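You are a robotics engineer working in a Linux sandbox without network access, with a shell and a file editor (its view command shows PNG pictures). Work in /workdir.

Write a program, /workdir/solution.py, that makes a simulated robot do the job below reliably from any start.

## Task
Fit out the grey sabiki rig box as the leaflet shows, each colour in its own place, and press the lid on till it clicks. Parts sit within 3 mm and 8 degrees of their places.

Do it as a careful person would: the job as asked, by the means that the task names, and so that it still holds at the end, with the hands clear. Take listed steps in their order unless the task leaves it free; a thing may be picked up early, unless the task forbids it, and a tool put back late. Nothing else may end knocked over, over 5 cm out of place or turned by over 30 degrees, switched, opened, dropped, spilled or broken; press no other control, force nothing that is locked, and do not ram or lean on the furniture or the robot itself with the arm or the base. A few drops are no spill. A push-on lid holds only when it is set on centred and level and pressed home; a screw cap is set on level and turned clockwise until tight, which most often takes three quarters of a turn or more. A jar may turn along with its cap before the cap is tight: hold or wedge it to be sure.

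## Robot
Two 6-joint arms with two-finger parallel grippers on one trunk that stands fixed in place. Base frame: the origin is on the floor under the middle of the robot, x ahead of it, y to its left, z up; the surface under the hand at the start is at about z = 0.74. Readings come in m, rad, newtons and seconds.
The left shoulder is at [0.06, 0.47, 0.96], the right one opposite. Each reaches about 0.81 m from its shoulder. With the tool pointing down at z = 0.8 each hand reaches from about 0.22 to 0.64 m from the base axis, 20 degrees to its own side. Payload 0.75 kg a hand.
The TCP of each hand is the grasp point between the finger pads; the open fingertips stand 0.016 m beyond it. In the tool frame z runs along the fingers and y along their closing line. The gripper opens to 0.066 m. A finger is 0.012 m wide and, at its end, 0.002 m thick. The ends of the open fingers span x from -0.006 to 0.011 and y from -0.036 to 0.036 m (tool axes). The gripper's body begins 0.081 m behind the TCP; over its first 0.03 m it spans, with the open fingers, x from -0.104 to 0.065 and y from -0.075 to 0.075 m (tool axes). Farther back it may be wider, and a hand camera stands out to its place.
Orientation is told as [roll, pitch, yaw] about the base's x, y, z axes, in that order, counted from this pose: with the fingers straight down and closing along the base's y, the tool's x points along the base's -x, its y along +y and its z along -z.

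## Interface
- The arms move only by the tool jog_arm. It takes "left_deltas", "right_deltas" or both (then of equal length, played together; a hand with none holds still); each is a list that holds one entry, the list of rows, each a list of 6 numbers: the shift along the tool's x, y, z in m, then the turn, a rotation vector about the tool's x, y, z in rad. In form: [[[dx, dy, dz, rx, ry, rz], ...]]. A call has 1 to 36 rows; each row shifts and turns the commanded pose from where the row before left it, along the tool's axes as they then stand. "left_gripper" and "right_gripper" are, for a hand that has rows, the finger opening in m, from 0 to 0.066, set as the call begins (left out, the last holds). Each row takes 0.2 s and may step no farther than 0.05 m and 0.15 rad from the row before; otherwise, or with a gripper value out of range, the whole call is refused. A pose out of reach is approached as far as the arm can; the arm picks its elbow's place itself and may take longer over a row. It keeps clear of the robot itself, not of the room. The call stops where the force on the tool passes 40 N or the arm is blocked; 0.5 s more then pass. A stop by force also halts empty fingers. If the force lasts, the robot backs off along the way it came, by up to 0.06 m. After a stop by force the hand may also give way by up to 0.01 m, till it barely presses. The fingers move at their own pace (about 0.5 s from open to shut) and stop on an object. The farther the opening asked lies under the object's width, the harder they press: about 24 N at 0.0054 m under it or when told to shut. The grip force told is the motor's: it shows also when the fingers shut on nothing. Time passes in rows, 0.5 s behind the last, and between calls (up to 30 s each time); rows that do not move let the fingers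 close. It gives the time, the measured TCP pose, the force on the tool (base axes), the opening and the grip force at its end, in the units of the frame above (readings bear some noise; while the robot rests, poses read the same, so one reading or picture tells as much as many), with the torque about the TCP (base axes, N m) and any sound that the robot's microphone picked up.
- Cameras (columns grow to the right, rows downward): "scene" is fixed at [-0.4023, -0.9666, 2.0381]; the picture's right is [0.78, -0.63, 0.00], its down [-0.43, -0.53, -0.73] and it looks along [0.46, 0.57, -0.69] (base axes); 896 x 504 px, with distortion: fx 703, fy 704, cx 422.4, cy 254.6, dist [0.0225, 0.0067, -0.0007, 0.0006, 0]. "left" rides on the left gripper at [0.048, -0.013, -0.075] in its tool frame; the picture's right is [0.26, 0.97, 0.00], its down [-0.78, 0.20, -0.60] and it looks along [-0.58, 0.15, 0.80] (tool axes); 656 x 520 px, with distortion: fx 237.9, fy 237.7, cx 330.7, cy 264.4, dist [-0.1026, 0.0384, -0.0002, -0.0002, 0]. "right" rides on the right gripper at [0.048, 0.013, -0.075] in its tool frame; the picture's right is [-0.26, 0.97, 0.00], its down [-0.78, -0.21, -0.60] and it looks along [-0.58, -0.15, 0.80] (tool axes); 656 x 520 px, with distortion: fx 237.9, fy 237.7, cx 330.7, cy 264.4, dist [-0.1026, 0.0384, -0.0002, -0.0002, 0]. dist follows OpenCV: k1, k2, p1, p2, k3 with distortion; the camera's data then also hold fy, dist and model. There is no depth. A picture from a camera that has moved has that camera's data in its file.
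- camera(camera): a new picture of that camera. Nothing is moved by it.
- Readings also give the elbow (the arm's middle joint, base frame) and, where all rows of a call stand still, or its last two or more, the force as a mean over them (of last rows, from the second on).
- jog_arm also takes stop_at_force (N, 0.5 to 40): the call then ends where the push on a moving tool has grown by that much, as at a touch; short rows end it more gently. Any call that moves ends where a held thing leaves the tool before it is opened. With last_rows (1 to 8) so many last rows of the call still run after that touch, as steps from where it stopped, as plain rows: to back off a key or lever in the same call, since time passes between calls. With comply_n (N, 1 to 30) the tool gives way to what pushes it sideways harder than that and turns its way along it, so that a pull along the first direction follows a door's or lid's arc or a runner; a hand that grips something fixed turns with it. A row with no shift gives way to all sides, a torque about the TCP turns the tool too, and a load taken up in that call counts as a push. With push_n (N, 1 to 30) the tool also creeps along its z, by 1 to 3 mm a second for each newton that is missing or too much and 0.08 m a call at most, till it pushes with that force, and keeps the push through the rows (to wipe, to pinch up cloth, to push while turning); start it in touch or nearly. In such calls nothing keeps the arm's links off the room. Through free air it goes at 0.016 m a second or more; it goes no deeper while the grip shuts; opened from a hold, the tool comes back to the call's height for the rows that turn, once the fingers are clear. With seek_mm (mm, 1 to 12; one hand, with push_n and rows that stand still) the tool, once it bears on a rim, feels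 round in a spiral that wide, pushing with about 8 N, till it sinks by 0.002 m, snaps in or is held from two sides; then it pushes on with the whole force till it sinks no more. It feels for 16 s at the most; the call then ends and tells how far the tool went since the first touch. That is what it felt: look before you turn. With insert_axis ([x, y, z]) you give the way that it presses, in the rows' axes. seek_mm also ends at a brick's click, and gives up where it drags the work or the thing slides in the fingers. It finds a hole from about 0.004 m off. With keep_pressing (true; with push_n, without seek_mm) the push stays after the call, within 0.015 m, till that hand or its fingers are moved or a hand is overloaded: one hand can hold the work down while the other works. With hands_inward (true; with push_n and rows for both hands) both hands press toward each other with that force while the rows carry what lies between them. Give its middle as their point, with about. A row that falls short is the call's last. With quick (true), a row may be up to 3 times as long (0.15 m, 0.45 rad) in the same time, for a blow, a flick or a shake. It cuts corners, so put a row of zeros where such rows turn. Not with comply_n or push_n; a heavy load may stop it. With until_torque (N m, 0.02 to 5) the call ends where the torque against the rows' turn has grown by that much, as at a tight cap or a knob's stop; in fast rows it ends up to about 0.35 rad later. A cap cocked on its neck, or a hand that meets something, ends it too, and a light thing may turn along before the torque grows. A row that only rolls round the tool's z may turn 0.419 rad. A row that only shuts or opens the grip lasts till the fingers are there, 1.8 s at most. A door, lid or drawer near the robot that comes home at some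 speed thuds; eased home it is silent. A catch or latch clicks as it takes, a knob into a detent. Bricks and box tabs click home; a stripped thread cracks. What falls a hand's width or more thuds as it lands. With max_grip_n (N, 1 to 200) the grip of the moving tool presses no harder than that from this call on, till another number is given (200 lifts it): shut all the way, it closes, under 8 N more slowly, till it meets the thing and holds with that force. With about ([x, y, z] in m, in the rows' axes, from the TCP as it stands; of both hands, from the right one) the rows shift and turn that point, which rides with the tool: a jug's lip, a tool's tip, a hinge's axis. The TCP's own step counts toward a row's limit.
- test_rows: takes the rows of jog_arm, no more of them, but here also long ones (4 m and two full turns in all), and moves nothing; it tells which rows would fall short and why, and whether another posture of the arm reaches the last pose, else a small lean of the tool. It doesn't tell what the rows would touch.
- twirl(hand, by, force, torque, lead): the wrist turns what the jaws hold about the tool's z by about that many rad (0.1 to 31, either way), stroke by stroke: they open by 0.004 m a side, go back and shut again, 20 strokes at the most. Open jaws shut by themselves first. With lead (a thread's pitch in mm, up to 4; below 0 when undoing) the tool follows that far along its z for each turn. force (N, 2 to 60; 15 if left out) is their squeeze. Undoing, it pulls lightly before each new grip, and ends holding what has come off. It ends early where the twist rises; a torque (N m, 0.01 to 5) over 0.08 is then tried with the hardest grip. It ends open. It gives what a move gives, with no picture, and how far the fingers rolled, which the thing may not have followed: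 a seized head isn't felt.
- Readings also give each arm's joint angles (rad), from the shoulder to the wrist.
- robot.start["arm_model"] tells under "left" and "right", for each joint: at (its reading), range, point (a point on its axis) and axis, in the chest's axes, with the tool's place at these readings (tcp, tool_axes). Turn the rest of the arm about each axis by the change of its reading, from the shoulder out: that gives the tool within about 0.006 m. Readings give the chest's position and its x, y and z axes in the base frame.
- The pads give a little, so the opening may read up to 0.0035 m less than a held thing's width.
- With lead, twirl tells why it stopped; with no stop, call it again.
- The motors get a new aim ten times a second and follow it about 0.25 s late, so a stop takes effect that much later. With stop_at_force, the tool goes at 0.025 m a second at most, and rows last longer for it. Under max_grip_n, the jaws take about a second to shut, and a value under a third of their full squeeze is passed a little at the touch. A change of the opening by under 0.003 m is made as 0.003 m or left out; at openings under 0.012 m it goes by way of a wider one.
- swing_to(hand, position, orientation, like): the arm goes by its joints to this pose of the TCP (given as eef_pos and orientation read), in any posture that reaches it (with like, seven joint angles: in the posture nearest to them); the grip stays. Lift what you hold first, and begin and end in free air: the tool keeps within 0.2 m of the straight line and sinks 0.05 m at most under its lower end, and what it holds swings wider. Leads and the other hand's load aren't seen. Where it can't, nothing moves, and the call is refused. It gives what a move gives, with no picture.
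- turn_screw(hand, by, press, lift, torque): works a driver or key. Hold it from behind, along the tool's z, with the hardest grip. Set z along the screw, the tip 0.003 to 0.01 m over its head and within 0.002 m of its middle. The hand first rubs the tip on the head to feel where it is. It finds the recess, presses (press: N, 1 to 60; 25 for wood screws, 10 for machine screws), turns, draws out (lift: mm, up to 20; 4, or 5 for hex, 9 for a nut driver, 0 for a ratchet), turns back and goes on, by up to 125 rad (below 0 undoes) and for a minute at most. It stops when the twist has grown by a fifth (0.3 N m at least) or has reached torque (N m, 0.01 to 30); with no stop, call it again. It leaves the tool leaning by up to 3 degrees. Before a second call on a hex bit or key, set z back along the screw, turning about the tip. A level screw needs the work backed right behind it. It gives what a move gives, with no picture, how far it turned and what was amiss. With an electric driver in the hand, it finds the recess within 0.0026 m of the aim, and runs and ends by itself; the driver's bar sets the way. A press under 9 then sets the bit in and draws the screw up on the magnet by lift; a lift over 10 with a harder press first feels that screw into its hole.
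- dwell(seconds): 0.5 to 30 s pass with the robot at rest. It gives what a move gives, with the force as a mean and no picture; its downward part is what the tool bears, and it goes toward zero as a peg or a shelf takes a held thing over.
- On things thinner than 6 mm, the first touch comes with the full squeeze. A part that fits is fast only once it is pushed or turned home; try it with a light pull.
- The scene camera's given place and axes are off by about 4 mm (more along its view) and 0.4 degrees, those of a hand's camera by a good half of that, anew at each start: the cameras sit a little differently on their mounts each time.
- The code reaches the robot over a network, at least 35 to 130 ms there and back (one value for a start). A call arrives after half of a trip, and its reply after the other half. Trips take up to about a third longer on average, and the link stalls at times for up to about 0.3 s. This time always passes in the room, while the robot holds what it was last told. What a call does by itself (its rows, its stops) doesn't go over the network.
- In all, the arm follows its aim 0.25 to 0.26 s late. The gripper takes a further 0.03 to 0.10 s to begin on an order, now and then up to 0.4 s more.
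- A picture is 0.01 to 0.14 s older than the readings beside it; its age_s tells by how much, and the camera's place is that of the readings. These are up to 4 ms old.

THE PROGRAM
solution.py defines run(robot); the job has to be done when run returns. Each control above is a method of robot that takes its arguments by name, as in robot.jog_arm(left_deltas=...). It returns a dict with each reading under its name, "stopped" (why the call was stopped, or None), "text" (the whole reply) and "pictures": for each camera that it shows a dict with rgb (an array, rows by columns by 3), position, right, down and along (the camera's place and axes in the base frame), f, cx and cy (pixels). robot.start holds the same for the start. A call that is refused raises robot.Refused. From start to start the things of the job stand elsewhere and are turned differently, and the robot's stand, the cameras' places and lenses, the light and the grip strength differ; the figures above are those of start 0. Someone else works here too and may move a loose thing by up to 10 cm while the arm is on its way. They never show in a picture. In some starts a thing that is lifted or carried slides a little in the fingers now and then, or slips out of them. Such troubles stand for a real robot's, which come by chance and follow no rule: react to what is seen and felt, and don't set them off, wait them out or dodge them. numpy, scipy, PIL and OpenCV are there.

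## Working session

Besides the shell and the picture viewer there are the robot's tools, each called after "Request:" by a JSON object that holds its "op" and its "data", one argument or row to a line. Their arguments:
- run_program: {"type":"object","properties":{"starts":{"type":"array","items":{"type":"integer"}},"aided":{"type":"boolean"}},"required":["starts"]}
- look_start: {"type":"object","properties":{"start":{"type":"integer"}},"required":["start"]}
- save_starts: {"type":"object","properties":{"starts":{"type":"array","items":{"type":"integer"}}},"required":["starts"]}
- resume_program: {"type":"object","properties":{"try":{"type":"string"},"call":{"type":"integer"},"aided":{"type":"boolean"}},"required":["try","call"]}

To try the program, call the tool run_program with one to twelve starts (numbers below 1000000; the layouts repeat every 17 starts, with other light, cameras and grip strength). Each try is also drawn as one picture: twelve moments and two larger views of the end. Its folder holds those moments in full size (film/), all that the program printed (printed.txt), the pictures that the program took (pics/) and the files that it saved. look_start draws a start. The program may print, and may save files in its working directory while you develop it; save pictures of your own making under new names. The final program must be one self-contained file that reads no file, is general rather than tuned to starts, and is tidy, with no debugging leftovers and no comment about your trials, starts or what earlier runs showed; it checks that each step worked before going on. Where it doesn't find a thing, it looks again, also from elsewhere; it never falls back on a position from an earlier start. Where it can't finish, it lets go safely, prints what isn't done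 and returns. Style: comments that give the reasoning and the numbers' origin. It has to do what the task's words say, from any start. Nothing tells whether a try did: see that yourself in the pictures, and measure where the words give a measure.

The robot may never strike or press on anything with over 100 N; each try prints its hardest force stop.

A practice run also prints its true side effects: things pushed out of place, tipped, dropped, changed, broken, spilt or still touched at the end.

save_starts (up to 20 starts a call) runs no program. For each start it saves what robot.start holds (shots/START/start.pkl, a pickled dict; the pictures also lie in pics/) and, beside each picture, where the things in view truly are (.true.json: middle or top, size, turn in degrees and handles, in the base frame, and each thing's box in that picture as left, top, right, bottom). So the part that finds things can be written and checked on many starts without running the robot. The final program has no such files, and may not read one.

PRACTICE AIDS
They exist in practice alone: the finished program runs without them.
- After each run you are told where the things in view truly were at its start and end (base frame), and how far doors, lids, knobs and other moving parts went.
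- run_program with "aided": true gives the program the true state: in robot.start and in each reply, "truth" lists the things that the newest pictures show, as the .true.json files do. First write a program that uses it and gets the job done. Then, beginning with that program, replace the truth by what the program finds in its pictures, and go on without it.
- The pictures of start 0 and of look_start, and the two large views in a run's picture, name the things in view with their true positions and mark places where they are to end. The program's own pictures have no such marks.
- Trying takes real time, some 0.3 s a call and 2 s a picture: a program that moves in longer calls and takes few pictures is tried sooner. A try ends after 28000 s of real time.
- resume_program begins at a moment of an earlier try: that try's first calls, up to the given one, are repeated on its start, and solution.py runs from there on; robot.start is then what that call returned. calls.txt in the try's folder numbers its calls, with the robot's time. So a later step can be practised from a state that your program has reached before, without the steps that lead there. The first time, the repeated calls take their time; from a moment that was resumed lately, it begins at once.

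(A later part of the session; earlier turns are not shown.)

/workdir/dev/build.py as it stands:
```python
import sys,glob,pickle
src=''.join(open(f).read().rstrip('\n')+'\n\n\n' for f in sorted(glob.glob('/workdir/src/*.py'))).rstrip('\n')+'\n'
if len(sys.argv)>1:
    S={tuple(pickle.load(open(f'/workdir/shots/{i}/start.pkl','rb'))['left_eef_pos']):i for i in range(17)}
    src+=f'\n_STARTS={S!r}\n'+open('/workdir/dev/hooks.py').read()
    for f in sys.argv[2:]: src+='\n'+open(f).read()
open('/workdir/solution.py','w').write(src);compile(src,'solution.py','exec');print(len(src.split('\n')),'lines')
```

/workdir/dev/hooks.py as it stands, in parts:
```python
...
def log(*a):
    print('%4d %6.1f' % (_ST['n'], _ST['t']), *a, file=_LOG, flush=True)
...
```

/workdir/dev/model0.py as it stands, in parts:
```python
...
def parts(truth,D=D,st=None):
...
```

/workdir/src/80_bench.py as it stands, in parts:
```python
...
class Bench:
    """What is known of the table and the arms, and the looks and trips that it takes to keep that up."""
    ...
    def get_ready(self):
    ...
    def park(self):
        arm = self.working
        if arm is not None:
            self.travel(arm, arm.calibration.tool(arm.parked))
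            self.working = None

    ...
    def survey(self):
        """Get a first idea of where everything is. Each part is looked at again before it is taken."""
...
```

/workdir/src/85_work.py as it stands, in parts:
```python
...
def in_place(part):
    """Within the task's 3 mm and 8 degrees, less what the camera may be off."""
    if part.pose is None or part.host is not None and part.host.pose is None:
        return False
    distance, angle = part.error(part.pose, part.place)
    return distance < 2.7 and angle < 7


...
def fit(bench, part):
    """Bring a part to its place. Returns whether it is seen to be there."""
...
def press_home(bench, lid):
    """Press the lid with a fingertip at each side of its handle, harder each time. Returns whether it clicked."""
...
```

```bash
cd /workdir && cat > dev/e2.py <<'EOF'
PLAN={0:['snap carton','lid'],3:['green bead tube','lid'],4:['pink bead tube','lid'],16:['green bead tube','lid'],14:['purple winder','lid'],8:['long divider','lid'],
      9:['short divider','lid'],10:['sinker rack','16 mm sinker','14 mm sinker'],11:['red winder','yellow winder','lid'],12:['snap carton','pink bead tube','lid'],13:['lid'],15:['teal winder','lid']}
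def experiment(robot):
    b=Bench(robot);b.get_ready();b.survey()
    for p in b.parts:
        if p.name in PLAN.get(_ST['start'],[]): fit(b,p)
    if in_place(b.parts[-1]): log('PRESSED',press_home(b,b.parts[-1]))
    b.park()
EOF
python3 dev/build.py dev dev/e2.py
```

```text
2126 lines
```

Request:
{"op": "run_program", "data": {
  "starts": [0,3,4,8,9,10,11,12,13,14,15,16]
}}

```text
start 0: the program ran to its end; ended at 173 s after 73 calls; force stops 3, the hardest at 46 N; side effects: none; picture: runs/012_start0/film.png
truly, at the start (base frame, m): sinker rack middle [0.323, 0.031, 0.773], turned 87.0 degrees; thinnest pencil sinker middle [0.325, 0.19, 0.783], turned -90.0 degrees; thin pencil sinker middle [0.325, 0.27, 0.783], turned -90.0 degrees; thick pencil sinker middle [0.325, 0.15, 0.783], turned -90.0 degrees; thickest pencil sinker middle [0.325, 0.23, 0.783], turned -90.0 degrees; long divider middle [0.56, -0.29, 0.774], turned -90.0 degrees; short divider middle [0.34, -0.06, 0.775], turned -90.0 degrees; short divider middle [0.34, -0.105, 0.775], turned -90.0 degrees; green bead tube middle [0.562, -0.157, 0.781], turned 79.0 degrees; pink bead tube middle [0.343, -0.268, 0.781], turned -171.0 degrees; snap carton middle [0.64, -0.294, 0.754], turned 102.0 degrees; red rig winder middle [0.465, 0.179, 0.784], turned 0.0 degrees; orange rig winder middle [0.465, 0.281, 0.784], turned 0.0 degrees; yellow rig winder middle [0.465, 0.111, 0.784], turned 0.0 degrees; green rig winder middle [0.465, 0.247, 0.784], turned 0.0 degrees; teal rig winder middle [0.465, 0.315, 0.784], turned 0.0 degrees
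truly, at the end (base frame, m): sinker rack middle [0.326, 0.034, 0.773], turned 87.0 degrees; thinnest pencil sinker middle [0.328, 0.193, 0.783], turned -90.0 degrees; thin pencil sinker middle [0.328, 0.273, 0.783], turned -90.0 degrees; thick pencil sinker middle [0.328, 0.153, 0.783], turned -90.0 degrees; thickest pencil sinker middle [0.328, 0.233, 0.783], turned -90.0 degrees; long divider middle [0.564, -0.286, 0.774], turned -90.0 degrees; short divider middle [0.343, -0.057, 0.775], turned -90.0 degrees; short divider middle [0.344, -0.102, 0.775], turned -90.0 degrees; green bead tube middle [0.566, -0.153, 0.781], turned 80.0 degrees; pink bead tube middle [0.347, -0.265, 0.781], turned -171.0 degrees; snap carton middle [0.64, -0.294, 0.754], turned 102.0 degrees; red rig winder middle [0.468, 0.183, 0.785], turned 0.0 degrees; orange rig winder middle [0.468, 0.285, 0.785], turned 0.0 degrees; yellow rig winder middle [0.468, 0.115, 0.785], turned 0.0 degrees; green rig winder middle [0.468, 0.251, 0.785], turned 0.0 degrees; teal rig winder middle [0.468, 0.319, 0.785], turned 0.0 degrees
snap carton: the fingers have no room around it
snap carton: the fingers have no room around it
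snap carton: the fingers have no room around it
snap carton: the fingers have no room around it

start 3: the program ran to its end; ended at 209 s after 85 calls; force stops 3, the hardest at 46 N; side effects: none; picture: runs/012_start3/film.png
truly, at the start (base frame, m): sinker rack middle [0.318, 0.052, 0.773], turned 171.0 degrees; thinnest pencil sinker middle [0.325, 0.24, 0.783], turned -90.0 degrees; thin pencil sinker middle [0.325, 0.32, 0.783], turned -90.0 degrees; thick pencil sinker middle [0.325, 0.2, 0.783], turned -90.0 degrees; thickest pencil sinker middle [0.325, 0.28, 0.783], turned -90.0 degrees; long divider middle [0.56, -0.24, 0.774], turned -90.0 degrees; short divider middle [0.34, -0.01, 0.775], turned -90.0 degrees; short divider middle [0.34, -0.055, 0.775], turned -90.0 degrees; green bead tube middle [0.615, -0.215, 0.751], turned 71.0 degrees; pink bead tube middle [0.388, -0.086, 0.781], turned 53.0 degrees; snap carton middle [0.33, -0.114, 0.782], turned -69.0 degrees; red rig winder middle [0.465, 0.229, 0.784], turned 0.0 degrees; orange rig winder middle [0.465, 0.331, 0.784], turned 0.0 degrees; yellow rig winder middle [0.465, 0.161, 0.784], turned 0.0 degrees; green rig winder middle [0.465, 0.297, 0.784], turned 0.0 degrees; teal rig winder middle [0.465, 0.365, 0.784], turned 0.0 degrees
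truly, at the end (base frame, m): sinker rack middle [0.328, 0.061, 0.773], turned 172.0 degrees; thinnest pencil sinker middle [0.333, 0.249, 0.783], turned -89.0 degrees; thin pencil sinker middle [0.332, 0.329, 0.783], turned -89.0 degrees; thick pencil sinker middle [0.333, 0.209, 0.783], turned -89.0 degrees; thickest pencil sinker middle [0.332, 0.289, 0.783], turned -89.0 degrees; long divider middle [0.574, -0.229, 0.774], turned -89.0 degrees; short divider middle [0.351, -0.001, 0.775], turned -89.0 degrees; short divider middle [0.351, -0.046, 0.775], turned -89.0 degrees; pink bead tube middle [0.399, -0.077, 0.781], turned 54.0 degrees; snap carton middle [0.342, -0.105, 0.782], turned -68.0 degrees; red rig winder middle [0.473, 0.239, 0.785], turned -179.0 degrees; orange rig winder middle [0.472, 0.341, 0.785], turned -179.0 degrees; yellow rig winder middle [0.474, 0.171, 0.785], turned -179.0 degrees; green rig winder middle [0.472, 0.307, 0.785], turned -179.0 degrees; teal rig winder middle [0.471, 0.375, 0.785], turned 1.0 degrees; blue rig winder middle [0.474, 0.205, 0.785], turned -179.0 degrees
green bead tube: the fingers have no room around it
green bead tube: the fingers have no room around it
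green bead tube: the fingers have no room around it
green bead tube: the fingers have no room around it

start 4: the program ran to its end; ended at 164 s after 71 calls; force stops 3, the hardest at 44 N; side effects: none; picture: runs/012_start4/film.png
truly, at the start (base frame, m): sinker rack middle [0.327, 0.063, 0.773], turned -177.0 degrees; thinnest pencil sinker middle [0.325, 0.24, 0.783], turned -90.0 degrees; thin pencil sinker middle [0.325, 0.32, 0.783], turned -90.0 degrees; thick pencil sinker middle [0.325, 0.2, 0.783], turned -90.0 degrees; thickest pencil sinker middle [0.325, 0.28, 0.783], turned -90.0 degrees; long divider middle [0.56, -0.24, 0.774], turned -90.0 degrees; short divider middle [0.34, -0.01, 0.775], turned -90.0 degrees; short divider middle [0.34, -0.055, 0.775], turned -90.0 degrees; green bead tube middle [0.611, -0.258, 0.763], turned -140.0 degrees; pink bead tube middle [0.61, -0.077, 0.751], turned -72.0 degrees; snap carton middle [0.316, -0.241, 0.782], turned -24.0 degrees; red rig winder middle [0.465, 0.229, 0.784], turned 0.0 degrees; orange rig winder middle [0.465, 0.331, 0.784], turned 0.0 degrees; yellow rig winder middle [0.465, 0.161, 0.784], turned 0.0 degrees; green rig winder middle [0.465, 0.297, 0.784], turned 0.0 degrees; teal rig winder middle [0.465, 0.365, 0.784], turned 0.0 degrees
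truly, at the end (base frame, m): sinker rack middle [0.337, 0.07, 0.773], turned -176.0 degrees; thinnest pencil sinker middle [0.332, 0.247, 0.783], turned -89.0 degrees; thin pencil sinker middle [0.331, 0.327, 0.783], turned -89.0 degrees; thick pencil sinker middle [0.333, 0.207, 0.783], turned -89.0 degrees; thickest pencil sinker middle [0.332, 0.287, 0.783], turned -89.0 degrees; long divider middle [0.576, -0.229, 0.774], turned -89.0 degrees; short divider middle [0.351, -0.002, 0.775], turned -89.0 degrees; short divider middle [0.352, -0.047, 0.775], turned -89.0 degrees; green bead tube middle [0.612, -0.258, 0.764], turned -140.0 degrees; pink bead tube middle [0.622, -0.075, 0.751], turned -80.0 degrees; snap carton middle [0.331, -0.234, 0.782], turned -23.0 degrees; red rig winder middle [0.473, 0.239, 0.785], turned -179.0 degrees; orange rig winder middle [0.471, 0.341, 0.785], turned 1.0 degrees; yellow rig winder middle [0.474, 0.171, 0.785], turned -179.0 degrees; green rig winder middle [0.471, 0.307, 0.785], turned -179.0 degrees; teal rig winder middle [0.47, 0.375, 0.785], turned 1.0 degrees
pink bead tube: the fingers have no room around it
pink bead tube: the fingers have no room around it
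pink bead tube: the fingers have no room around it
pink bead tube: the fingers have no room around it

start 8: the program ran to its end; ended at 271 s after 112 calls; force stops 3, the hardest at 45 N; side effects: none; picture: runs/012_start8/film.png
truly, at the start (base frame, m): sinker rack middle [0.34, 0.135, 0.773], turned -90.0 degrees; thinnest pencil sinker middle [0.325, 0.29, 0.783], turned -90.0 degrees; thin pencil sinker middle [0.325, 0.37, 0.783], turned -90.0 degrees; thick pencil sinker middle [0.325, 0.25, 0.783], turned -90.0 degrees; thickest pencil sinker middle [0.325, 0.33, 0.783], turned -90.0 degrees; long divider middle [0.56, -0.19, 0.774], turned -90.0 degrees; short divider middle [0.34, 0.04, 0.775], turned -90.0 degrees; short divider middle [0.34, -0.005, 0.775], turned -90.0 degrees; green bead tube middle [0.324, -0.128, 0.781], turned 10.0 degrees; pink bead tube middle [0.564, 0.101, 0.781], turned 34.0 degrees; snap carton middle [0.331, -0.083, 0.782], turned -105.0 degrees; red rig winder middle [0.465, 0.279, 0.784], turned 0.0 degrees; orange rig winder middle [0.465, 0.381, 0.784], turned 0.0 degrees; yellow rig winder middle [0.465, 0.211, 0.784], turned 0.0 degrees; green rig winder middle [0.465, 0.347, 0.784], turned 0.0 degrees; teal rig winder middle [0.465, 0.415, 0.784], turned 0.0 degrees
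truly, at the end (base frame, m): sinker rack middle [0.344, 0.136, 0.773], turned -90.0 degrees; thin pencil sinker middle [0.328, 0.371, 0.783], turned -90.0 degrees; thickest pencil sinker middle [0.328, 0.331, 0.783], turned -90.0 degrees; long divider middle [0.473, 0.062, 0.778], turned -90.0 degrees; short divider middle [0.344, 0.041, 0.775], turned -90.0 degrees; short divider middle [0.344, -0.004, 0.775], turned -90.0 degrees; green bead tube middle [0.328, -0.127, 0.781], turned 10.0 degrees; pink bead tube middle [0.568, 0.102, 0.781], turned 34.0 degrees; snap carton middle [0.335, -0.082, 0.782], turned -105.0 degrees; red rig winder middle [0.468, 0.28, 0.785], turned 0.0 degrees; orange rig winder middle [0.468, 0.382, 0.785], turned 0.0 degrees; yellow rig winder middle [0.468, 0.212, 0.785], turned 0.0 degrees; green rig winder middle [0.468, 0.348, 0.785], turned 0.0 degrees; teal rig winder middle [0.468, 0.416, 0.785], turned 0.0 degrees; blue rig winder middle [0.468, 0.246, 0.785], turned 0.0 degrees; purple rig winder middle [0.468, 0.314, 0.785], turned 0.0 degrees

start 9: the program ran to its end; ended at 315 s after 133 calls; force stops 3, the hardest at 46 N; side effects: none; picture: runs/012_start9/film.png
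truly, at the start (base frame, m): sinker rack middle [0.38, 0.062, 0.773], turned -78.0 degrees; thinnest pencil sinker middle [0.325, 0.24, 0.783], turned -90.0 degrees; thin pencil sinker middle [0.325, 0.32, 0.783], turned -90.0 degrees; thick pencil sinker middle [0.325, 0.2, 0.783], turned -90.0 degrees; thickest pencil sinker middle [0.325, 0.28, 0.783], turned -90.0 degrees; long divider middle [0.56, -0.24, 0.774], turned -90.0 degrees; short divider middle [0.34, -0.01, 0.775], turned -90.0 degrees; short divider middle [0.34, -0.055, 0.775], turned -90.0 degrees; green bead tube middle [0.35, -0.153, 0.781], turned 69.0 degrees; pink bead tube middle [0.376, -0.22, 0.781], turned 177.0 degrees; snap carton middle [0.385, -0.03, 0.782], turned -2.0 degrees; red rig winder middle [0.465, 0.229, 0.784], turned 0.0 degrees; orange rig winder middle [0.465, 0.331, 0.784], turned 0.0 degrees; yellow rig winder middle [0.465, 0.161, 0.784], turned 0.0 degrees; green rig winder middle [0.465, 0.297, 0.784], turned 0.0 degrees; teal rig winder middle [0.465, 0.365, 0.784], turned 0.0 degrees
truly, at the end (base frame, m): sinker rack middle [0.383, 0.066, 0.773], turned -78.0 degrees; thinnest pencil sinker middle [0.328, 0.244, 0.783], turned -90.0 degrees; thin pencil sinker middle [0.328, 0.324, 0.783], turned -90.0 degrees; thick pencil sinker middle [0.328, 0.204, 0.783], turned -90.0 degrees; thickest pencil sinker middle [0.328, 0.284, 0.783], turned -90.0 degrees; long divider middle [0.564, -0.235, 0.774], turned -90.0 degrees; short divider middle [0.453, 0.021, 0.779], turned -90.0 degrees; short divider middle [0.453, -0.057, 0.779], turned -90.0 degrees; green bead tube middle [0.354, -0.149, 0.781], turned 69.0 degrees; pink bead tube middle [0.38,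 -0.216, 0.781], turned 177.0 degrees; snap carton middle [0.389, -0.026, 0.782], turned -2.0 degrees; red rig winder middle [0.468, 0.233, 0.785], turned 0.0 degrees; orange rig winder middle [0.468, 0.335, 0.785], turned 0.0 degrees; yellow rig winder middle [0.468, 0.165, 0.785], turned 0.0 degrees; green rig winder middle [0.468, 0.301, 0.785], turned 0.0 degrees; teal rig winder middle [0.468, 0.369, 0.785], turned 0.0 degrees
lid: it slipped out of the fingers

start 10: the program ran to its end; ended at 145 s after 61 calls; force stops 0; side effects: none; picture: runs/012_start10/film.png
truly, at the start (base frame, m): sinker rack middle [0.322, 0.134, 0.773], turned 46.0 degrees; thinnest pencil sinker middle [0.325, 0.29, 0.783], turned -90.0 degrees; thin pencil sinker middle [0.325, 0.37, 0.783], turned -90.0 degrees; thick pencil sinker middle [0.325, 0.25, 0.783], turned -90.0 degrees; thickest pencil sinker middle [0.325, 0.33, 0.783], turned -90.0 degrees; long divider middle [0.56, -0.19, 0.774], turned -90.0 degrees; short divider middle [0.34, 0.04, 0.775], turned -90.0 degrees; short divider middle [0.34, -0.005, 0.775], turned -90.0 degrees; green bead tube middle [0.602, -0.208, 0.763], turned 2.0 degrees; pink bead tube middle [0.395, 0.009, 0.781], turned 103.0 degrees; snap carton middle [0.343, -0.116, 0.782], turned 159.0 degrees; red rig winder middle [0.465, 0.279, 0.784], turned 0.0 degrees; orange rig winder middle [0.465, 0.381, 0.784], turned 0.0 degrees; yellow rig winder middle [0.465, 0.211, 0.784], turned 0.0 degrees; green rig winder middle [0.465, 0.347, 0.784], turned 0.0 degrees; teal rig winder middle [0.465, 0.415, 0.784], turned 0.0 degrees
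truly, at the end (base frame, m): sinker rack middle [0.448, 0.118, 0.777], turned -90.0 degrees; thinnest pencil sinker middle [0.325, 0.29, 0.783], turned -90.0 degrees; thin pencil sinker middle [0.325, 0.37, 0.783], turned -90.0 degrees; thick pencil sinker middle [0.448, 0.108, 0.792], turned -87.0 degrees; thickest pencil sinker middle [0.448, 0.087, 0.792], turned -90.0 degrees; long divider middle [0.56, -0.19, 0.774], turned -90.0 degrees; short divider middle [0.34, 0.04, 0.775], turned -90.0 degrees; short divider middle [0.34, -0.005, 0.775], turned -90.0 degrees; green bead tube middle [0.602, -0.208, 0.763], turned 2.0 degrees; pink bead tube middle [0.395, 0.009, 0.781], turned 104.0 degrees; snap carton middle [0.343, -0.116, 0.782], turned 159.0 degrees; red rig winder middle [0.465, 0.279, 0.784], turned 0.0 degrees; orange rig winder middle [0.465, 0.381, 0.784], turned 0.0 degrees; yellow rig winder middle [0.465, 0.211, 0.784], turned 0.0 degrees; green rig winder middle [0.465, 0.347, 0.784], turned 0.0 degrees; teal rig winder middle [0.465, 0.415, 0.784], turned 0.0 degrees

start 11: the program ran to its end; ended at 48 s after 18 calls; force stops 0; side effects: none; picture: runs/012_start11/film.png
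truly, at the start (base frame, m): sinker rack middle [0.319, 0.053, 0.773], turned 6.0 degrees; thinnest pencil sinker middle [0.325, 0.24, 0.783], turned -90.0 degrees; thin pencil sinker middle [0.325, 0.32, 0.783], turned -90.0 degrees; thick pencil sinker middle [0.325, 0.2, 0.783], turned -90.0 degrees; thickest pencil sinker middle [0.325, 0.28, 0.783], turned -90.0 degrees; long divider middle [0.56, -0.24, 0.774], turned -90.0 degrees; short divider middle [0.34, -0.01, 0.775], turned -90.0 degrees; short divider middle [0.34, -0.055, 0.775], turned -90.0 degrees; green bead tube middle [0.335, -0.19, 0.781], turned -90.0 degrees; pink bead tube middle [0.352, -0.087, 0.781], turned -23.0 degrees; snap carton middle [0.352, -0.253, 0.782], turned -58.0 degrees; red rig winder middle [0.465, 0.229, 0.784], turned 0.0 degrees; orange rig winder middle [0.465, 0.331, 0.784], turned 0.0 degrees; yellow rig winder middle [0.465, 0.161, 0.784], turned 0.0 degrees; green rig winder middle [0.465, 0.297, 0.784], turned 0.0 degrees; teal rig winder middle [0.465, 0.365, 0.784], turned 0.0 degrees
truly, at the end (base frame, m): sinker rack middle [0.319, 0.053, 0.773], turned 6.0 degrees; thinnest pencil sinker middle [0.325, 0.24, 0.783], turned -90.0 degrees; thin pencil sinker middle [0.325, 0.32, 0.783], turned -90.0 degrees; thick pencil sinker middle [0.325, 0.2, 0.783], turned -90.0 degrees; thickest pencil sinker middle [0.325, 0.28, 0.783], turned -90.0 degrees; long divider middle [0.56, -0.24, 0.774], turned -90.0 degrees; short divider middle [0.34, -0.01, 0.775], turned -90.0 degrees; short divider middle [0.34, -0.055, 0.775], turned -90.0 degrees; green bead tube middle [0.335, -0.19, 0.781], turned -90.0 degrees; pink bead tube middle [0.352, -0.087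, 0.781], turned -23.0 degrees; snap carton middle [0.352, -0.253, 0.782], turned -58.0 degrees; red rig winder middle [0.465, 0.229, 0.784], turned 0.0 degrees; orange rig winder middle [0.465, 0.331, 0.784], turned 0.0 degrees; yellow rig winder middle [0.465, 0.161, 0.784], turned 0.0 degrees; green rig winder middle [0.465, 0.297, 0.784], turned 0.0 degrees; teal rig winder middle [0.465, 0.365, 0.784], turned 0.0 degrees
yellow winder: the fingers have no room around it
yellow winder: the fingers have no room around it
yellow winder: the fingers have no room around it
yellow winder: the fingers have no room around it
red winder: the fingers have no room around it
red winder: the fingers have no room around it
red winder: the fingers have no room around it
red winder: the fingers have no room around it
lid: the fingers have no room around it
lid: the fingers have no room around it
lid: the fingers have no room around it
lid: the fingers have no room around it

start 12: the program ran to its end; ended at 352 s after 156 calls; force stops 3, the hardest at 46 N; side effects: none; picture: runs/012_start12/film.png
truly, at the start (base frame, m): sinker rack middle [0.381, 0.059, 0.773], turned -68.0 degrees; thinnest pencil sinker middle [0.325, 0.24, 0.783], turned -90.0 degrees; thin pencil sinker middle [0.325, 0.32, 0.783], turned -90.0 degrees; thick pencil sinker middle [0.325, 0.2, 0.783], turned -90.0 degrees; thickest pencil sinker middle [0.325, 0.28, 0.783], turned -90.0 degrees; long divider middle [0.56, -0.24, 0.774], turned -90.0 degrees; short divider middle [0.34, -0.01, 0.775], turned -90.0 degrees; short divider middle [0.34, -0.055, 0.775], turned -90.0 degrees; green bead tube middle [0.353, -0.224, 0.781], turned 72.0 degrees; pink bead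 tube middle [0.372, -0.124, 0.781], turned -136.0 degrees; snap carton middle [0.567, -0.047, 0.782], turned -13.0 degrees; red rig winder middle [0.465, 0.229, 0.784], turned 0.0 degrees; orange rig winder middle [0.465, 0.331, 0.784], turned 0.0 degrees; yellow rig winder middle [0.465, 0.161, 0.784], turned 0.0 degrees; green rig winder middle [0.465, 0.297, 0.784], turned 0.0 degrees; teal rig winder middle [0.465, 0.365, 0.784], turned 0.0 degrees
truly, at the end (base frame, m): sinker rack middle [0.398, 0.073, 0.773], turned -66.0 degrees; thinnest pencil sinker middle [0.338, 0.253, 0.783], turned -89.0 degrees; thin pencil sinker middle [0.336, 0.333, 0.783], turned -89.0 degrees; thick pencil sinker middle [0.339, 0.213, 0.783], turned -89.0 degrees; thickest pencil sinker middle [0.337, 0.293, 0.783], turned -89.0 degrees; long divider middle [0.586, -0.221, 0.774], turned -89.0 degrees; short divider middle [0.359, 0.004, 0.775], turned -89.0 degrees; short divider middle [0.36, -0.041, 0.775], turned -89.0 degrees; green bead tube middle [0.377, -0.21, 0.781], turned 74.0 degrees; pink bead tube middle [0.469, -0.022, 0.785], turned -127.0 degrees; snap carton middle [0.471, -0.063, 0.786], turned -89.0 degrees; red rig winder middle [0.479, 0.245, 0.785], turned -179.0 degrees; orange rig winder middle [0.475, 0.347, 0.785], turned 1.0 degrees; yellow rig winder middle [0.48, 0.177, 0.785], turned -179.0 degrees; green rig winder middle [0.476, 0.313, 0.785], turned 1.0 degrees; teal rig winder middle [0.475, 0.381, 0.785], turned 1.0 degrees
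snap carton: it does not go in as it is held

start 13: the program ran to its end; ended at 172 s after 71 calls; force stops 3, the hardest at 43 N; side effects: none; picture: runs/012_start13/film.png
truly, at the start (base frame, m): sinker rack middle [0.34, 0.085, 0.773], turned -90.0 degrees; thinnest pencil sinker middle [0.325, 0.24, 0.783], turned -90.0 degrees; thin pencil sinker middle [0.325, 0.32, 0.783], turned -90.0 degrees; thick pencil sinker middle [0.325, 0.2, 0.783], turned -90.0 degrees; thickest pencil sinker middle [0.325, 0.28, 0.783], turned -90.0 degrees; long divider middle [0.56, -0.24, 0.774], turned -90.0 degrees; short divider middle [0.34, -0.01, 0.775], turned -90.0 degrees; short divider middle [0.34, -0.055, 0.775], turned -90.0 degrees; green bead tube middle [0.364, -0.159, 0.781], turned 25.0 degrees; pink bead tube middle [0.388, 0.063, 0.781], turned -6.0 degrees; snap carton middle [0.365, -0.268, 0.782], turned 59.0 degrees; red rig winder middle [0.465, 0.229, 0.784], turned 0.0 degrees; orange rig winder middle [0.465, 0.331, 0.784], turned 0.0 degrees; yellow rig winder middle [0.465, 0.161, 0.784], turned 0.0 degrees; green rig winder middle [0.465, 0.297, 0.784], turned 0.0 degrees; teal rig winder middle [0.465, 0.365, 0.784], turned 0.0 degrees
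truly, at the end (base frame, m): sinker rack middle [0.342, 0.087, 0.773], turned -90.0 degrees; thinnest pencil sinker middle [0.327, 0.242, 0.783], turned -90.0 degrees; thin pencil sinker middle [0.327, 0.322, 0.783], turned -90.0 degrees; thick pencil sinker middle [0.327, 0.202, 0.783], turned -90.0 degrees; thickest pencil sinker middle [0.327, 0.282, 0.783], turned -90.0 degrees; long divider middle [0.562, -0.237, 0.774], turned -90.0 degrees; short divider middle [0.342, -0.008, 0.775], turned -90.0 degrees; short divider middle [0.342, -0.053, 0.775], turned -90.0 degrees; green bead tube middle [0.366, -0.157, 0.781], turned 25.0 degrees; pink bead tube middle [0.39, 0.065, 0.781], turned -5.0 degrees; snap carton middle [0.367, -0.266, 0.782], turned 59.0 degrees; red rig winder middle [0.467, 0.232, 0.785], turned 0.0 degrees; orange rig winder middle [0.467, 0.334, 0.785], turned 0.0 degrees; yellow rig winder middle [0.467, 0.164, 0.785], turned 0.0 degrees; green rig winder middle [0.467, 0.3, 0.785], turned 0.0 degrees; teal rig winder middle [0.467, 0.368, 0.785], turned 0.0 degrees

start 14: the program ran to its end; ended at 249 s after 100 calls; force stops 3, the hardest at 44 N; side effects: none; picture: runs/012_start14/film.png
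truly, at the start (base frame, m): sinker rack middle [0.34, 0.085, 0.773], turned -90.0 degrees; thinnest pencil sinker middle [0.325, 0.24, 0.783], turned -90.0 degrees; thin pencil sinker middle [0.325, 0.32, 0.783], turned -90.0 degrees; thick pencil sinker middle [0.325, 0.2, 0.783], turned -90.0 degrees; thickest pencil sinker middle [0.325, 0.28, 0.783], turned -90.0 degrees; long divider middle [0.56, -0.24, 0.774], turned -90.0 degrees; short divider middle [0.34, -0.01, 0.775], turned -90.0 degrees; short divider middle [0.34, -0.055, 0.775], turned -90.0 degrees; green bead tube middle [0.335, -0.133, 0.781], turned 31.0 degrees; pink bead tube middle [0.384, 0.087, 0.781], turned 61.0 degrees; snap carton middle [0.341, -0.087, 0.782], turned 94.0 degrees; red rig winder middle [0.465, 0.229, 0.784], turned 0.0 degrees; orange rig winder middle [0.465, 0.331, 0.784], turned 0.0 degrees; yellow rig winder middle [0.465, 0.161, 0.784], turned 0.0 degrees; green rig winder middle [0.465, 0.297, 0.784], turned 0.0 degrees; teal rig winder middle [0.465, 0.365, 0.784], turned 0.0 degrees
truly, at the end (base frame, m): sinker rack middle [0.346, 0.09, 0.773], turned -90.0 degrees; thinnest pencil sinker middle [0.33, 0.245, 0.783], turned -90.0 degrees; thin pencil sinker middle [0.329, 0.325, 0.783], turned -90.0 degrees; thick pencil sinker middle [0.33, 0.205, 0.783], turned -90.0 degrees; thickest pencil sinker middle [0.329, 0.285, 0.783], turned -90.0 degrees; long divider middle [0.57, -0.233, 0.774], turned -90.0 degrees; short divider middle [0.347, -0.005, 0.775], turned -90.0 degrees; short divider middle [0.347, -0.05, 0.775], turned -90.0 degrees; green bead tube middle [0.343, -0.128, 0.781], turned 32.0 degrees; pink bead tube middle [0.39, 0.092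, 0.781], turned 61.0 degrees; snap carton middle [0.348, -0.082, 0.782], turned 95.0 degrees; red rig winder middle [0.47, 0.235, 0.785], turned 0.0 degrees; orange rig winder middle [0.469, 0.337, 0.785], turned 0.0 degrees; yellow rig winder middle [0.47, 0.167, 0.785], turned 0.0 degrees; green rig winder middle [0.469, 0.303, 0.785], turned -179.0 degrees; teal rig winder middle [0.468, 0.371, 0.785], turned 0.0 degrees

start 15: the program ran to its end; ended at 98 s after 33 calls; force stops 0; side effects: none; picture: runs/012_start15/film.png
truly, at the start (base frame, m): sinker rack middle [0.39, 0.135, 0.773], turned -90.0 degrees; thinnest pencil sinker middle [0.375, 0.29, 0.783], turned -90.0 degrees; thin pencil sinker middle [0.375, 0.37, 0.783], turned -90.0 degrees; thick pencil sinker middle [0.375, 0.25, 0.783], turned -90.0 degrees; thickest pencil sinker middle [0.375, 0.33, 0.783], turned -90.0 degrees; long divider middle [0.61, -0.19, 0.774], turned -90.0 degrees; short divider middle [0.39, 0.04, 0.775], turned -90.0 degrees; short divider middle [0.39, -0.005, 0.775], turned -90.0 degrees; green bead tube middle [0.419, -0.093, 0.781], turned -19.0 degrees; pink bead tube middle [0.447, 0.073, 0.781], turned 91.0 degrees; snap carton middle [0.418, -0.145, 0.782], turned -167.0 degrees; red rig winder middle [0.515, 0.279, 0.784], turned 0.0 degrees; orange rig winder middle [0.515, 0.381, 0.784], turned 0.0 degrees; yellow rig winder middle [0.515, 0.211, 0.784], turned 0.0 degrees; green rig winder middle [0.515, 0.347, 0.784], turned 0.0 degrees; teal rig winder middle [0.515, 0.415, 0.784], turned 0.0 degrees
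truly, at the end (base frame, m): sinker rack middle [0.39, 0.135, 0.773], turned -90.0 degrees; thinnest pencil sinker middle [0.375, 0.29, 0.783], turned -90.0 degrees; thin pencil sinker middle [0.375, 0.37, 0.783], turned -90.0 degrees; thick pencil sinker middle [0.375, 0.25, 0.783], turned -90.0 degrees; thickest pencil sinker middle [0.375, 0.33, 0.783], turned -90.0 degrees; long divider middle [0.61, -0.19, 0.774], turned -90.0 degrees; short divider middle [0.39, 0.04, 0.775], turned -90.0 degrees; short divider middle [0.39, -0.005, 0.775], turned -90.0 degrees; green bead tube middle [0.419, -0.093, 0.781], turned -19.0 degrees; pink bead tube middle [0.447, 0.073, 0.781], turned 91.0 degrees; snap carton middle [0.418, -0.145, 0.782], turned -167.0 degrees; red rig winder middle [0.515, 0.279, 0.784], turned 0.0 degrees; orange rig winder middle [0.515, 0.381, 0.784], turned 0.0 degrees; yellow rig winder middle [0.515, 0.211, 0.784], turned 0.0 degrees; green rig winder middle [0.515, 0.347, 0.784], turned 0.0 degrees; teal rig winder middle [0.515, 0.415, 0.784], turned 0.0 degrees
teal winder: the fingers have no room around it
teal winder: the fingers have no room around it
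teal winder: the fingers have no room around it
teal winder: the fingers have no room around it
lid: the fingers have no room around it
lid: the fingers have no room around it
lid: the fingers have no room around it
lid: the fingers have no room around it

start 16: the program ran to its end; ended at 210 s after 85 calls; force stops 3, the hardest at 45 N; side effects: none; picture: runs/012_start16/film.png
truly, at the start (base frame, m): sinker rack middle [0.34, 0.085, 0.773], turned -90.0 degrees; thinnest pencil sinker middle [0.325, 0.24, 0.783], turned -90.0 degrees; thin pencil sinker middle [0.325, 0.32, 0.783], turned -90.0 degrees; thick pencil sinker middle [0.325, 0.2, 0.783], turned -90.0 degrees; thickest pencil sinker middle [0.325, 0.28, 0.783], turned -90.0 degrees; long divider middle [0.56, -0.24, 0.774], turned -90.0 degrees; short divider middle [0.34, -0.01, 0.775], turned -90.0 degrees; short divider middle [0.34, -0.055, 0.775], turned -90.0 degrees; green bead tube middle [0.615, -0.144, 0.751], turned 100.0 degrees; pink bead tube middle [0.358, -0.108, 0.781], turned 129.0 degrees; snap carton middle [0.356, -0.222, 0.782], turned -123.0 degrees; red rig winder middle [0.465, 0.229, 0.784], turned 0.0 degrees; orange rig winder middle [0.465, 0.331, 0.784], turned 0.0 degrees; yellow rig winder middle [0.465, 0.161, 0.784], turned 0.0 degrees; green rig winder middle [0.465, 0.297, 0.784], turned 0.0 degrees; teal rig winder middle [0.465, 0.365, 0.784], turned 0.0 degrees
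truly, at the end (base frame, m): sinker rack middle [0.358, 0.097, 0.773], turned -88.0 degrees; thinnest pencil sinker middle [0.337, 0.251, 0.783], turned -88.0 degrees; thin pencil sinker middle [0.335, 0.331, 0.783], turned -88.0 degrees; thick pencil sinker middle [0.339, 0.211, 0.783], turned -88.0 degrees; thickest pencil sinker middle [0.336, 0.291, 0.783], turned -88.0 degrees; long divider middle [0.59, -0.221, 0.774], turned -88.0 degrees; short divider middle [0.361, 0.002, 0.775], turned -88.0 degrees; short divider middle [0.362, -0.043, 0.775], turned -88.0 degrees; green bead tube middle [0.634, -0.141, 0.751], turned 92.0 degrees; pink bead tube middle [0.382, -0.096, 0.781], turned 131.0 degrees; snap carton middle [0.384, -0.21, 0.782], turned -121.0 degrees; red rig winder middle [0.479, 0.245, 0.785], turned -178.0 degrees; orange rig winder middle [0.475, 0.347, 0.785], turned -178.0 degrees; yellow rig winder middle [0.481, 0.177, 0.785], turned -178.0 degrees; green rig winder middle [0.476, 0.313, 0.785], turned -178.0 degrees; teal rig winder middle [0.473, 0.381, 0.785], turned -178.0 degrees
green bead tube: the fingers have no room around it
green bead tube: the fingers have no room around it
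green bead tube: the fingers have no room around it
green bead tube: the fingers have no room around it
```

```bash
cd /workdir; for s in 0 3 4 8 9 12 13 14 16; do echo "== $s"; grep -E "SOUND|PRESSED" runs/012_start$s/log.txt | cut -c1-120; done; awk '/FIT lid/{f=1} f' runs/012_start13/log.txt | cut -c1-330 | sed -E 's/  */ /g' | head -40
```

```text
== 0
  35   93.8 SOUND heard: snap
  70  164.7 PRESSED False
== 3
  54  145.4 SOUND heard: snap
  82  200.1 PRESSED False
== 4
  39   99.8 SOUND heard: snap
  68  154.8 PRESSED False
== 8
  77  189.8 SOUND heard: snap
 109  262.0 PRESSED False
== 9
  99  242.6 SOUND heard: snap
 130  306.2 PRESSED False
== 12
 125  288.0 SOUND heard: snap
 153  343.3 PRESSED False
== 13
  38  102.5 SOUND heard: snap
  68  163.5 PRESSED False
== 14
  68  183.4 SOUND heard: snap
  97  240.4 PRESSED False
== 16
  51  138.3 SOUND heard: snap
  82  200.0 PRESSED False
 31 80.4 == FIT lid True (0.1 0.5 0.2 | -0.2 0.2 -0.1)
 32 89.2 land r at [-35.1 -37.4 99.8] off (-35.3 -41.8 -6.1 | 0.3 -0.6 0.3) lag [ -3 31 -41 -2 25 -3] sag [ 0 7 9 -1 0 0] F [-0.3, -0.9, 0.6] gap 24.3
 32 89.2 travel r [ 0. 4. 106.] z [-0. -0. -1.] q [ 0.85 1.15 0.33 -0.03 1.74 -0.77]
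 33 89.2 look r score 0.70 news (-3.5 -3.6 -0.5 | 0.0 0.2 -0.1) off (-38.8 -45.3 -6.6 | 0.4 -0.4 0.2)
 34 92.2 land r at [-38.3 -39.1 82. ] off (-38.5 -43.5 0.1 | 0.2 -0.3 0.2) lag [-2 -8 15 -3 6 -7] sag [-1 7 6 -3 -1 -2] F [-4.9, -7.2, 9.4] gap 24.8
 35 94.7 push 10 [-37.4 -39.9 82.3] F [-5.1, -6.4, 11.0] right joints allow a turn about the tool's z of: [3.665, -2.269]
 36 97.3 push 15 [-37.5 -40.1 82. ] F [-7.8, -10.9, 17.6] right joints allow a turn about the tool's z of: [3.665, -2.269]
 37 99.9 push 20 [-38.1 -40.7 81.3] F [-10.0, -14.0, 22.4] right joints allow a turn about the tool's z of: [3.665, -2.269]
 38 102.5 SOUND heard: snap
 38 102.5 push 25 [-37.2 -39.7 80.7] F [-8.8, -12.8, 28.4] right joints allow a turn about the tool's z of: [3.665, -2.269]|heard: snap
 39 105.0 push 30 [-36.8 -40.1 80.3] F [-10.8, -13.2, 31.0] right joints allow a turn about the tool's z of: [3.665, -2.269]
 40 106.8 STOPPED stopped in row 6 (right hand): the force on the tool passed its limit at 42 N (the readings are from after the stop); the commanded pose is now the measured one
 40 106.8 move r at [-36.8 -39.3 80.7] off (-0.0 0.8 30.3 | 0.0 -0.0 0.1) lag [0 0 0 0 0 0] sag [-1 4 6 -3 -2 0] F [2.4, 4.1, 1.0] gap 24.4
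 41 109.8 move r at [-38.1 -38.3 121.9] off (-38.3 -42.7 11.0 | 2.0 -1.2 -0.0) lag [ -4 22 -11 1 3 -3] sag [-1 4 6 -3 -2 0] F [3.9, 4.9, -0.7] gap 27.3
 42 109.8 look r score 0.71 news (0.3 0.1 0.9 | 0.2 -0.2 -0.1) off (-38.0 -42.6 11.9 | 2.1 -1.4 -0.1)
 42 109.8 see lid True 0.69/507 moved (0.4 -0.6 -1.3 | 0.2 0.7 -0.1) at [ 0.4 -0.1 40.9] (1, 1.5)
 43 112.0 move r at [-40.8 -41.6 163.7] off (-2.9 -3.4 13.7 | 1.0 -0.9 0.0) lag [ 0 31 -13 -2 8 -1] sag [-1 4 6 -3 -2 0] F [1.5, 1.9, -1.6] gap 27.3
 45 115.9 land r at [-55.2 -30.5 89.2] off (-56.4 -64.1 -15.4 | -0.4 0.4 0.1) lag [ 0 15 -12 -5 13 -3] sag [-1 4 6 -3 -2 0] F [-0.2, -0.3, 1.3] gap 24.3
 45 115.9 travel r [ 1. 34. 105.] z [-0.02 0. -1. ] q [ 0.87 1.15 0.37 -0.01 1.73 -0.74]
 46 115.9 look r score 0.55 news (-1.4 0.2 -1.2 | 0.0 0.0 -0.0) off (-57.7 -64.0 -16.7 | -0.4 0.5 0.1)
 47 119.2 land r at [-53. -30.3 81.4] off (-54.1 -64.0 0.8 | 0.0 -0.1 -0.2) lag [ 3 -24 29 1 5 7] sag [ 1 6 7 -2 -1 1] F [-8.0, -9.5, 15.4] gap 23.2
 48 121.8 push 10 [-50.7 -27.6 81.7] F [0.1, 0.9, 11.5] right joints allow a turn about the tool's z of: [3.665, -2.269]|stops so far: 1, the hardest at 42 N
 49 124.4 push 15 [-52. -29.1 80.5] F [-6.6, -8.2, 14.8] right joints allow a turn about the tool's z of: [3.665, -2.269]|stops so far: 1, the hardest at 42 N
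 50 127.0 push 20 [-51.8 -29.5 81. ] F [-8.9, -10.0, 21.4] right joints allow a turn about the tool's z of: [3.665, -2.269]|stops so far: 1, the hardest at 42 N
 51 129.5 push 25 [-52.2 -30. 80.1] F [-10.9, -10.5, 26.0] right joints allow a turn about the tool's z of: [3.665, -2.269]|stops so far: 1, the hardest at 42 N
 52 132.1 push 30 [-51.6 -29.5 80.1] F [-13.3, -13.4, 29.4] right joints allow a turn about the tool's z of: [3.665, -2.269]|stops so far: 1, the hardest at 42 N
 53 133.8 STOPPED stopped in row 6 (right hand): the force on the tool passed its limit at 43 N (the readings are from after the stop); the commanded pose is now the measured one
 53 133.8 move r at [-50.8 -28.5 80.7] off (0.8 0.9 30.6 | 0.3 -0.3 -0.3) lag [0 0 0 0 0 0] sag [ 0 4 7 -2 -2 -1] F [2.3, 3.2, 3.4] gap 24.1
 54 137.6 move r at [-52.4 -28.3 113.2] off (-53.5 -61.9 3.6 | 1.7 -1.1 0.1) lag [ 0 5 38 -2 -25 0] sag [ 0 4 7 -2 -2 -1] F [2.3, 3.2, -0.6] gap 21.1
 55 137.6 look r score 0.55 news (-0.8 -0.5 0.7 | -0.0 -0.0 0.0) off (-54.3 -62.4 4.3 | 1.7 -1.2 0.2)
 55 137.6 see lid True 0.46/430 moved (2.7 0.2 -2.1 | 1.0 -0.1 0.2) at [ 3.2 0.1 38.8] (1, 1.5)
 56 140.2 move r at [-56.1 -32.2 165.7] off (-2.9 -3.4 15.7 | 1.6 -1.2 0.0) lag [ -1 9 25 0 -16 -1] sag [ 0 4 7 -2 -2 -1] F [2.3, 2.7, -0.2] gap 21.1
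 58 144.0 land r at [-23.1 -55.1 95. ] off (-26.8 -28.3 -7.0 | 0.2 0.1 0.2) lag [ 0 14 -4 -2 9 -4] sag [ 0 4 7 -2 -2 -1] F [-1.1, -0.4, 0.0] gap 24.1
 58 144.0 travel r [ 4. -27. 102.] z [-0.01 0.02 -1. ] q [ 0.8 1.14 0.36 0. 1.71 -0.82]
 59 144.0 look r score 0.75 * news (-2.8 -3.2 -0.6 | -0.0 -0.1 -0.1) off (-29.7 -31.5 -7.6 | 0.2 0.1 0.1)
 60 146.7 land r at [-22.2 -55.1 81.3] off (-26.0 -28.2 3.3 | 0.2 -0.7 -0.6) lag [ -3 14 -31 -4 26 4] sag [-1 4 8 -1 -3 -3] F [-1.9, -1.9, 10.0] gap 23.8
 61 149.3 push 10 [-22.2 -55.3 80.1] F [-1.3, -2.1, 10.7] right joints allow a turn about the tool's z of: [3.84, -2.094]|stops so far: 2, the hardest at 43 N
 62 151.8 push 15 [-22.4 -55.5 80.7] F [-7.5, -8.1, 15.6] right joints allow a turn about the tool's z of: [3.84, -2.094]|stops so far: 2, the hardest at 43 N
 63 154.4 push 20 [-23. -56.2 80.1] F [-8.9, -10.9, 22.2] right joints allow a turn about the tool's z of: [3.84, -2.094]|stops so far: 2, the hardest at 43 N
 64 157.0 push 25 [-23. -56.2 80.4] F [-12.1, -11.3, 27.9] right joints allow a turn about the tool's z of: [3.84, -2.094]|stops so far: 2, the hardest at 43 N
```

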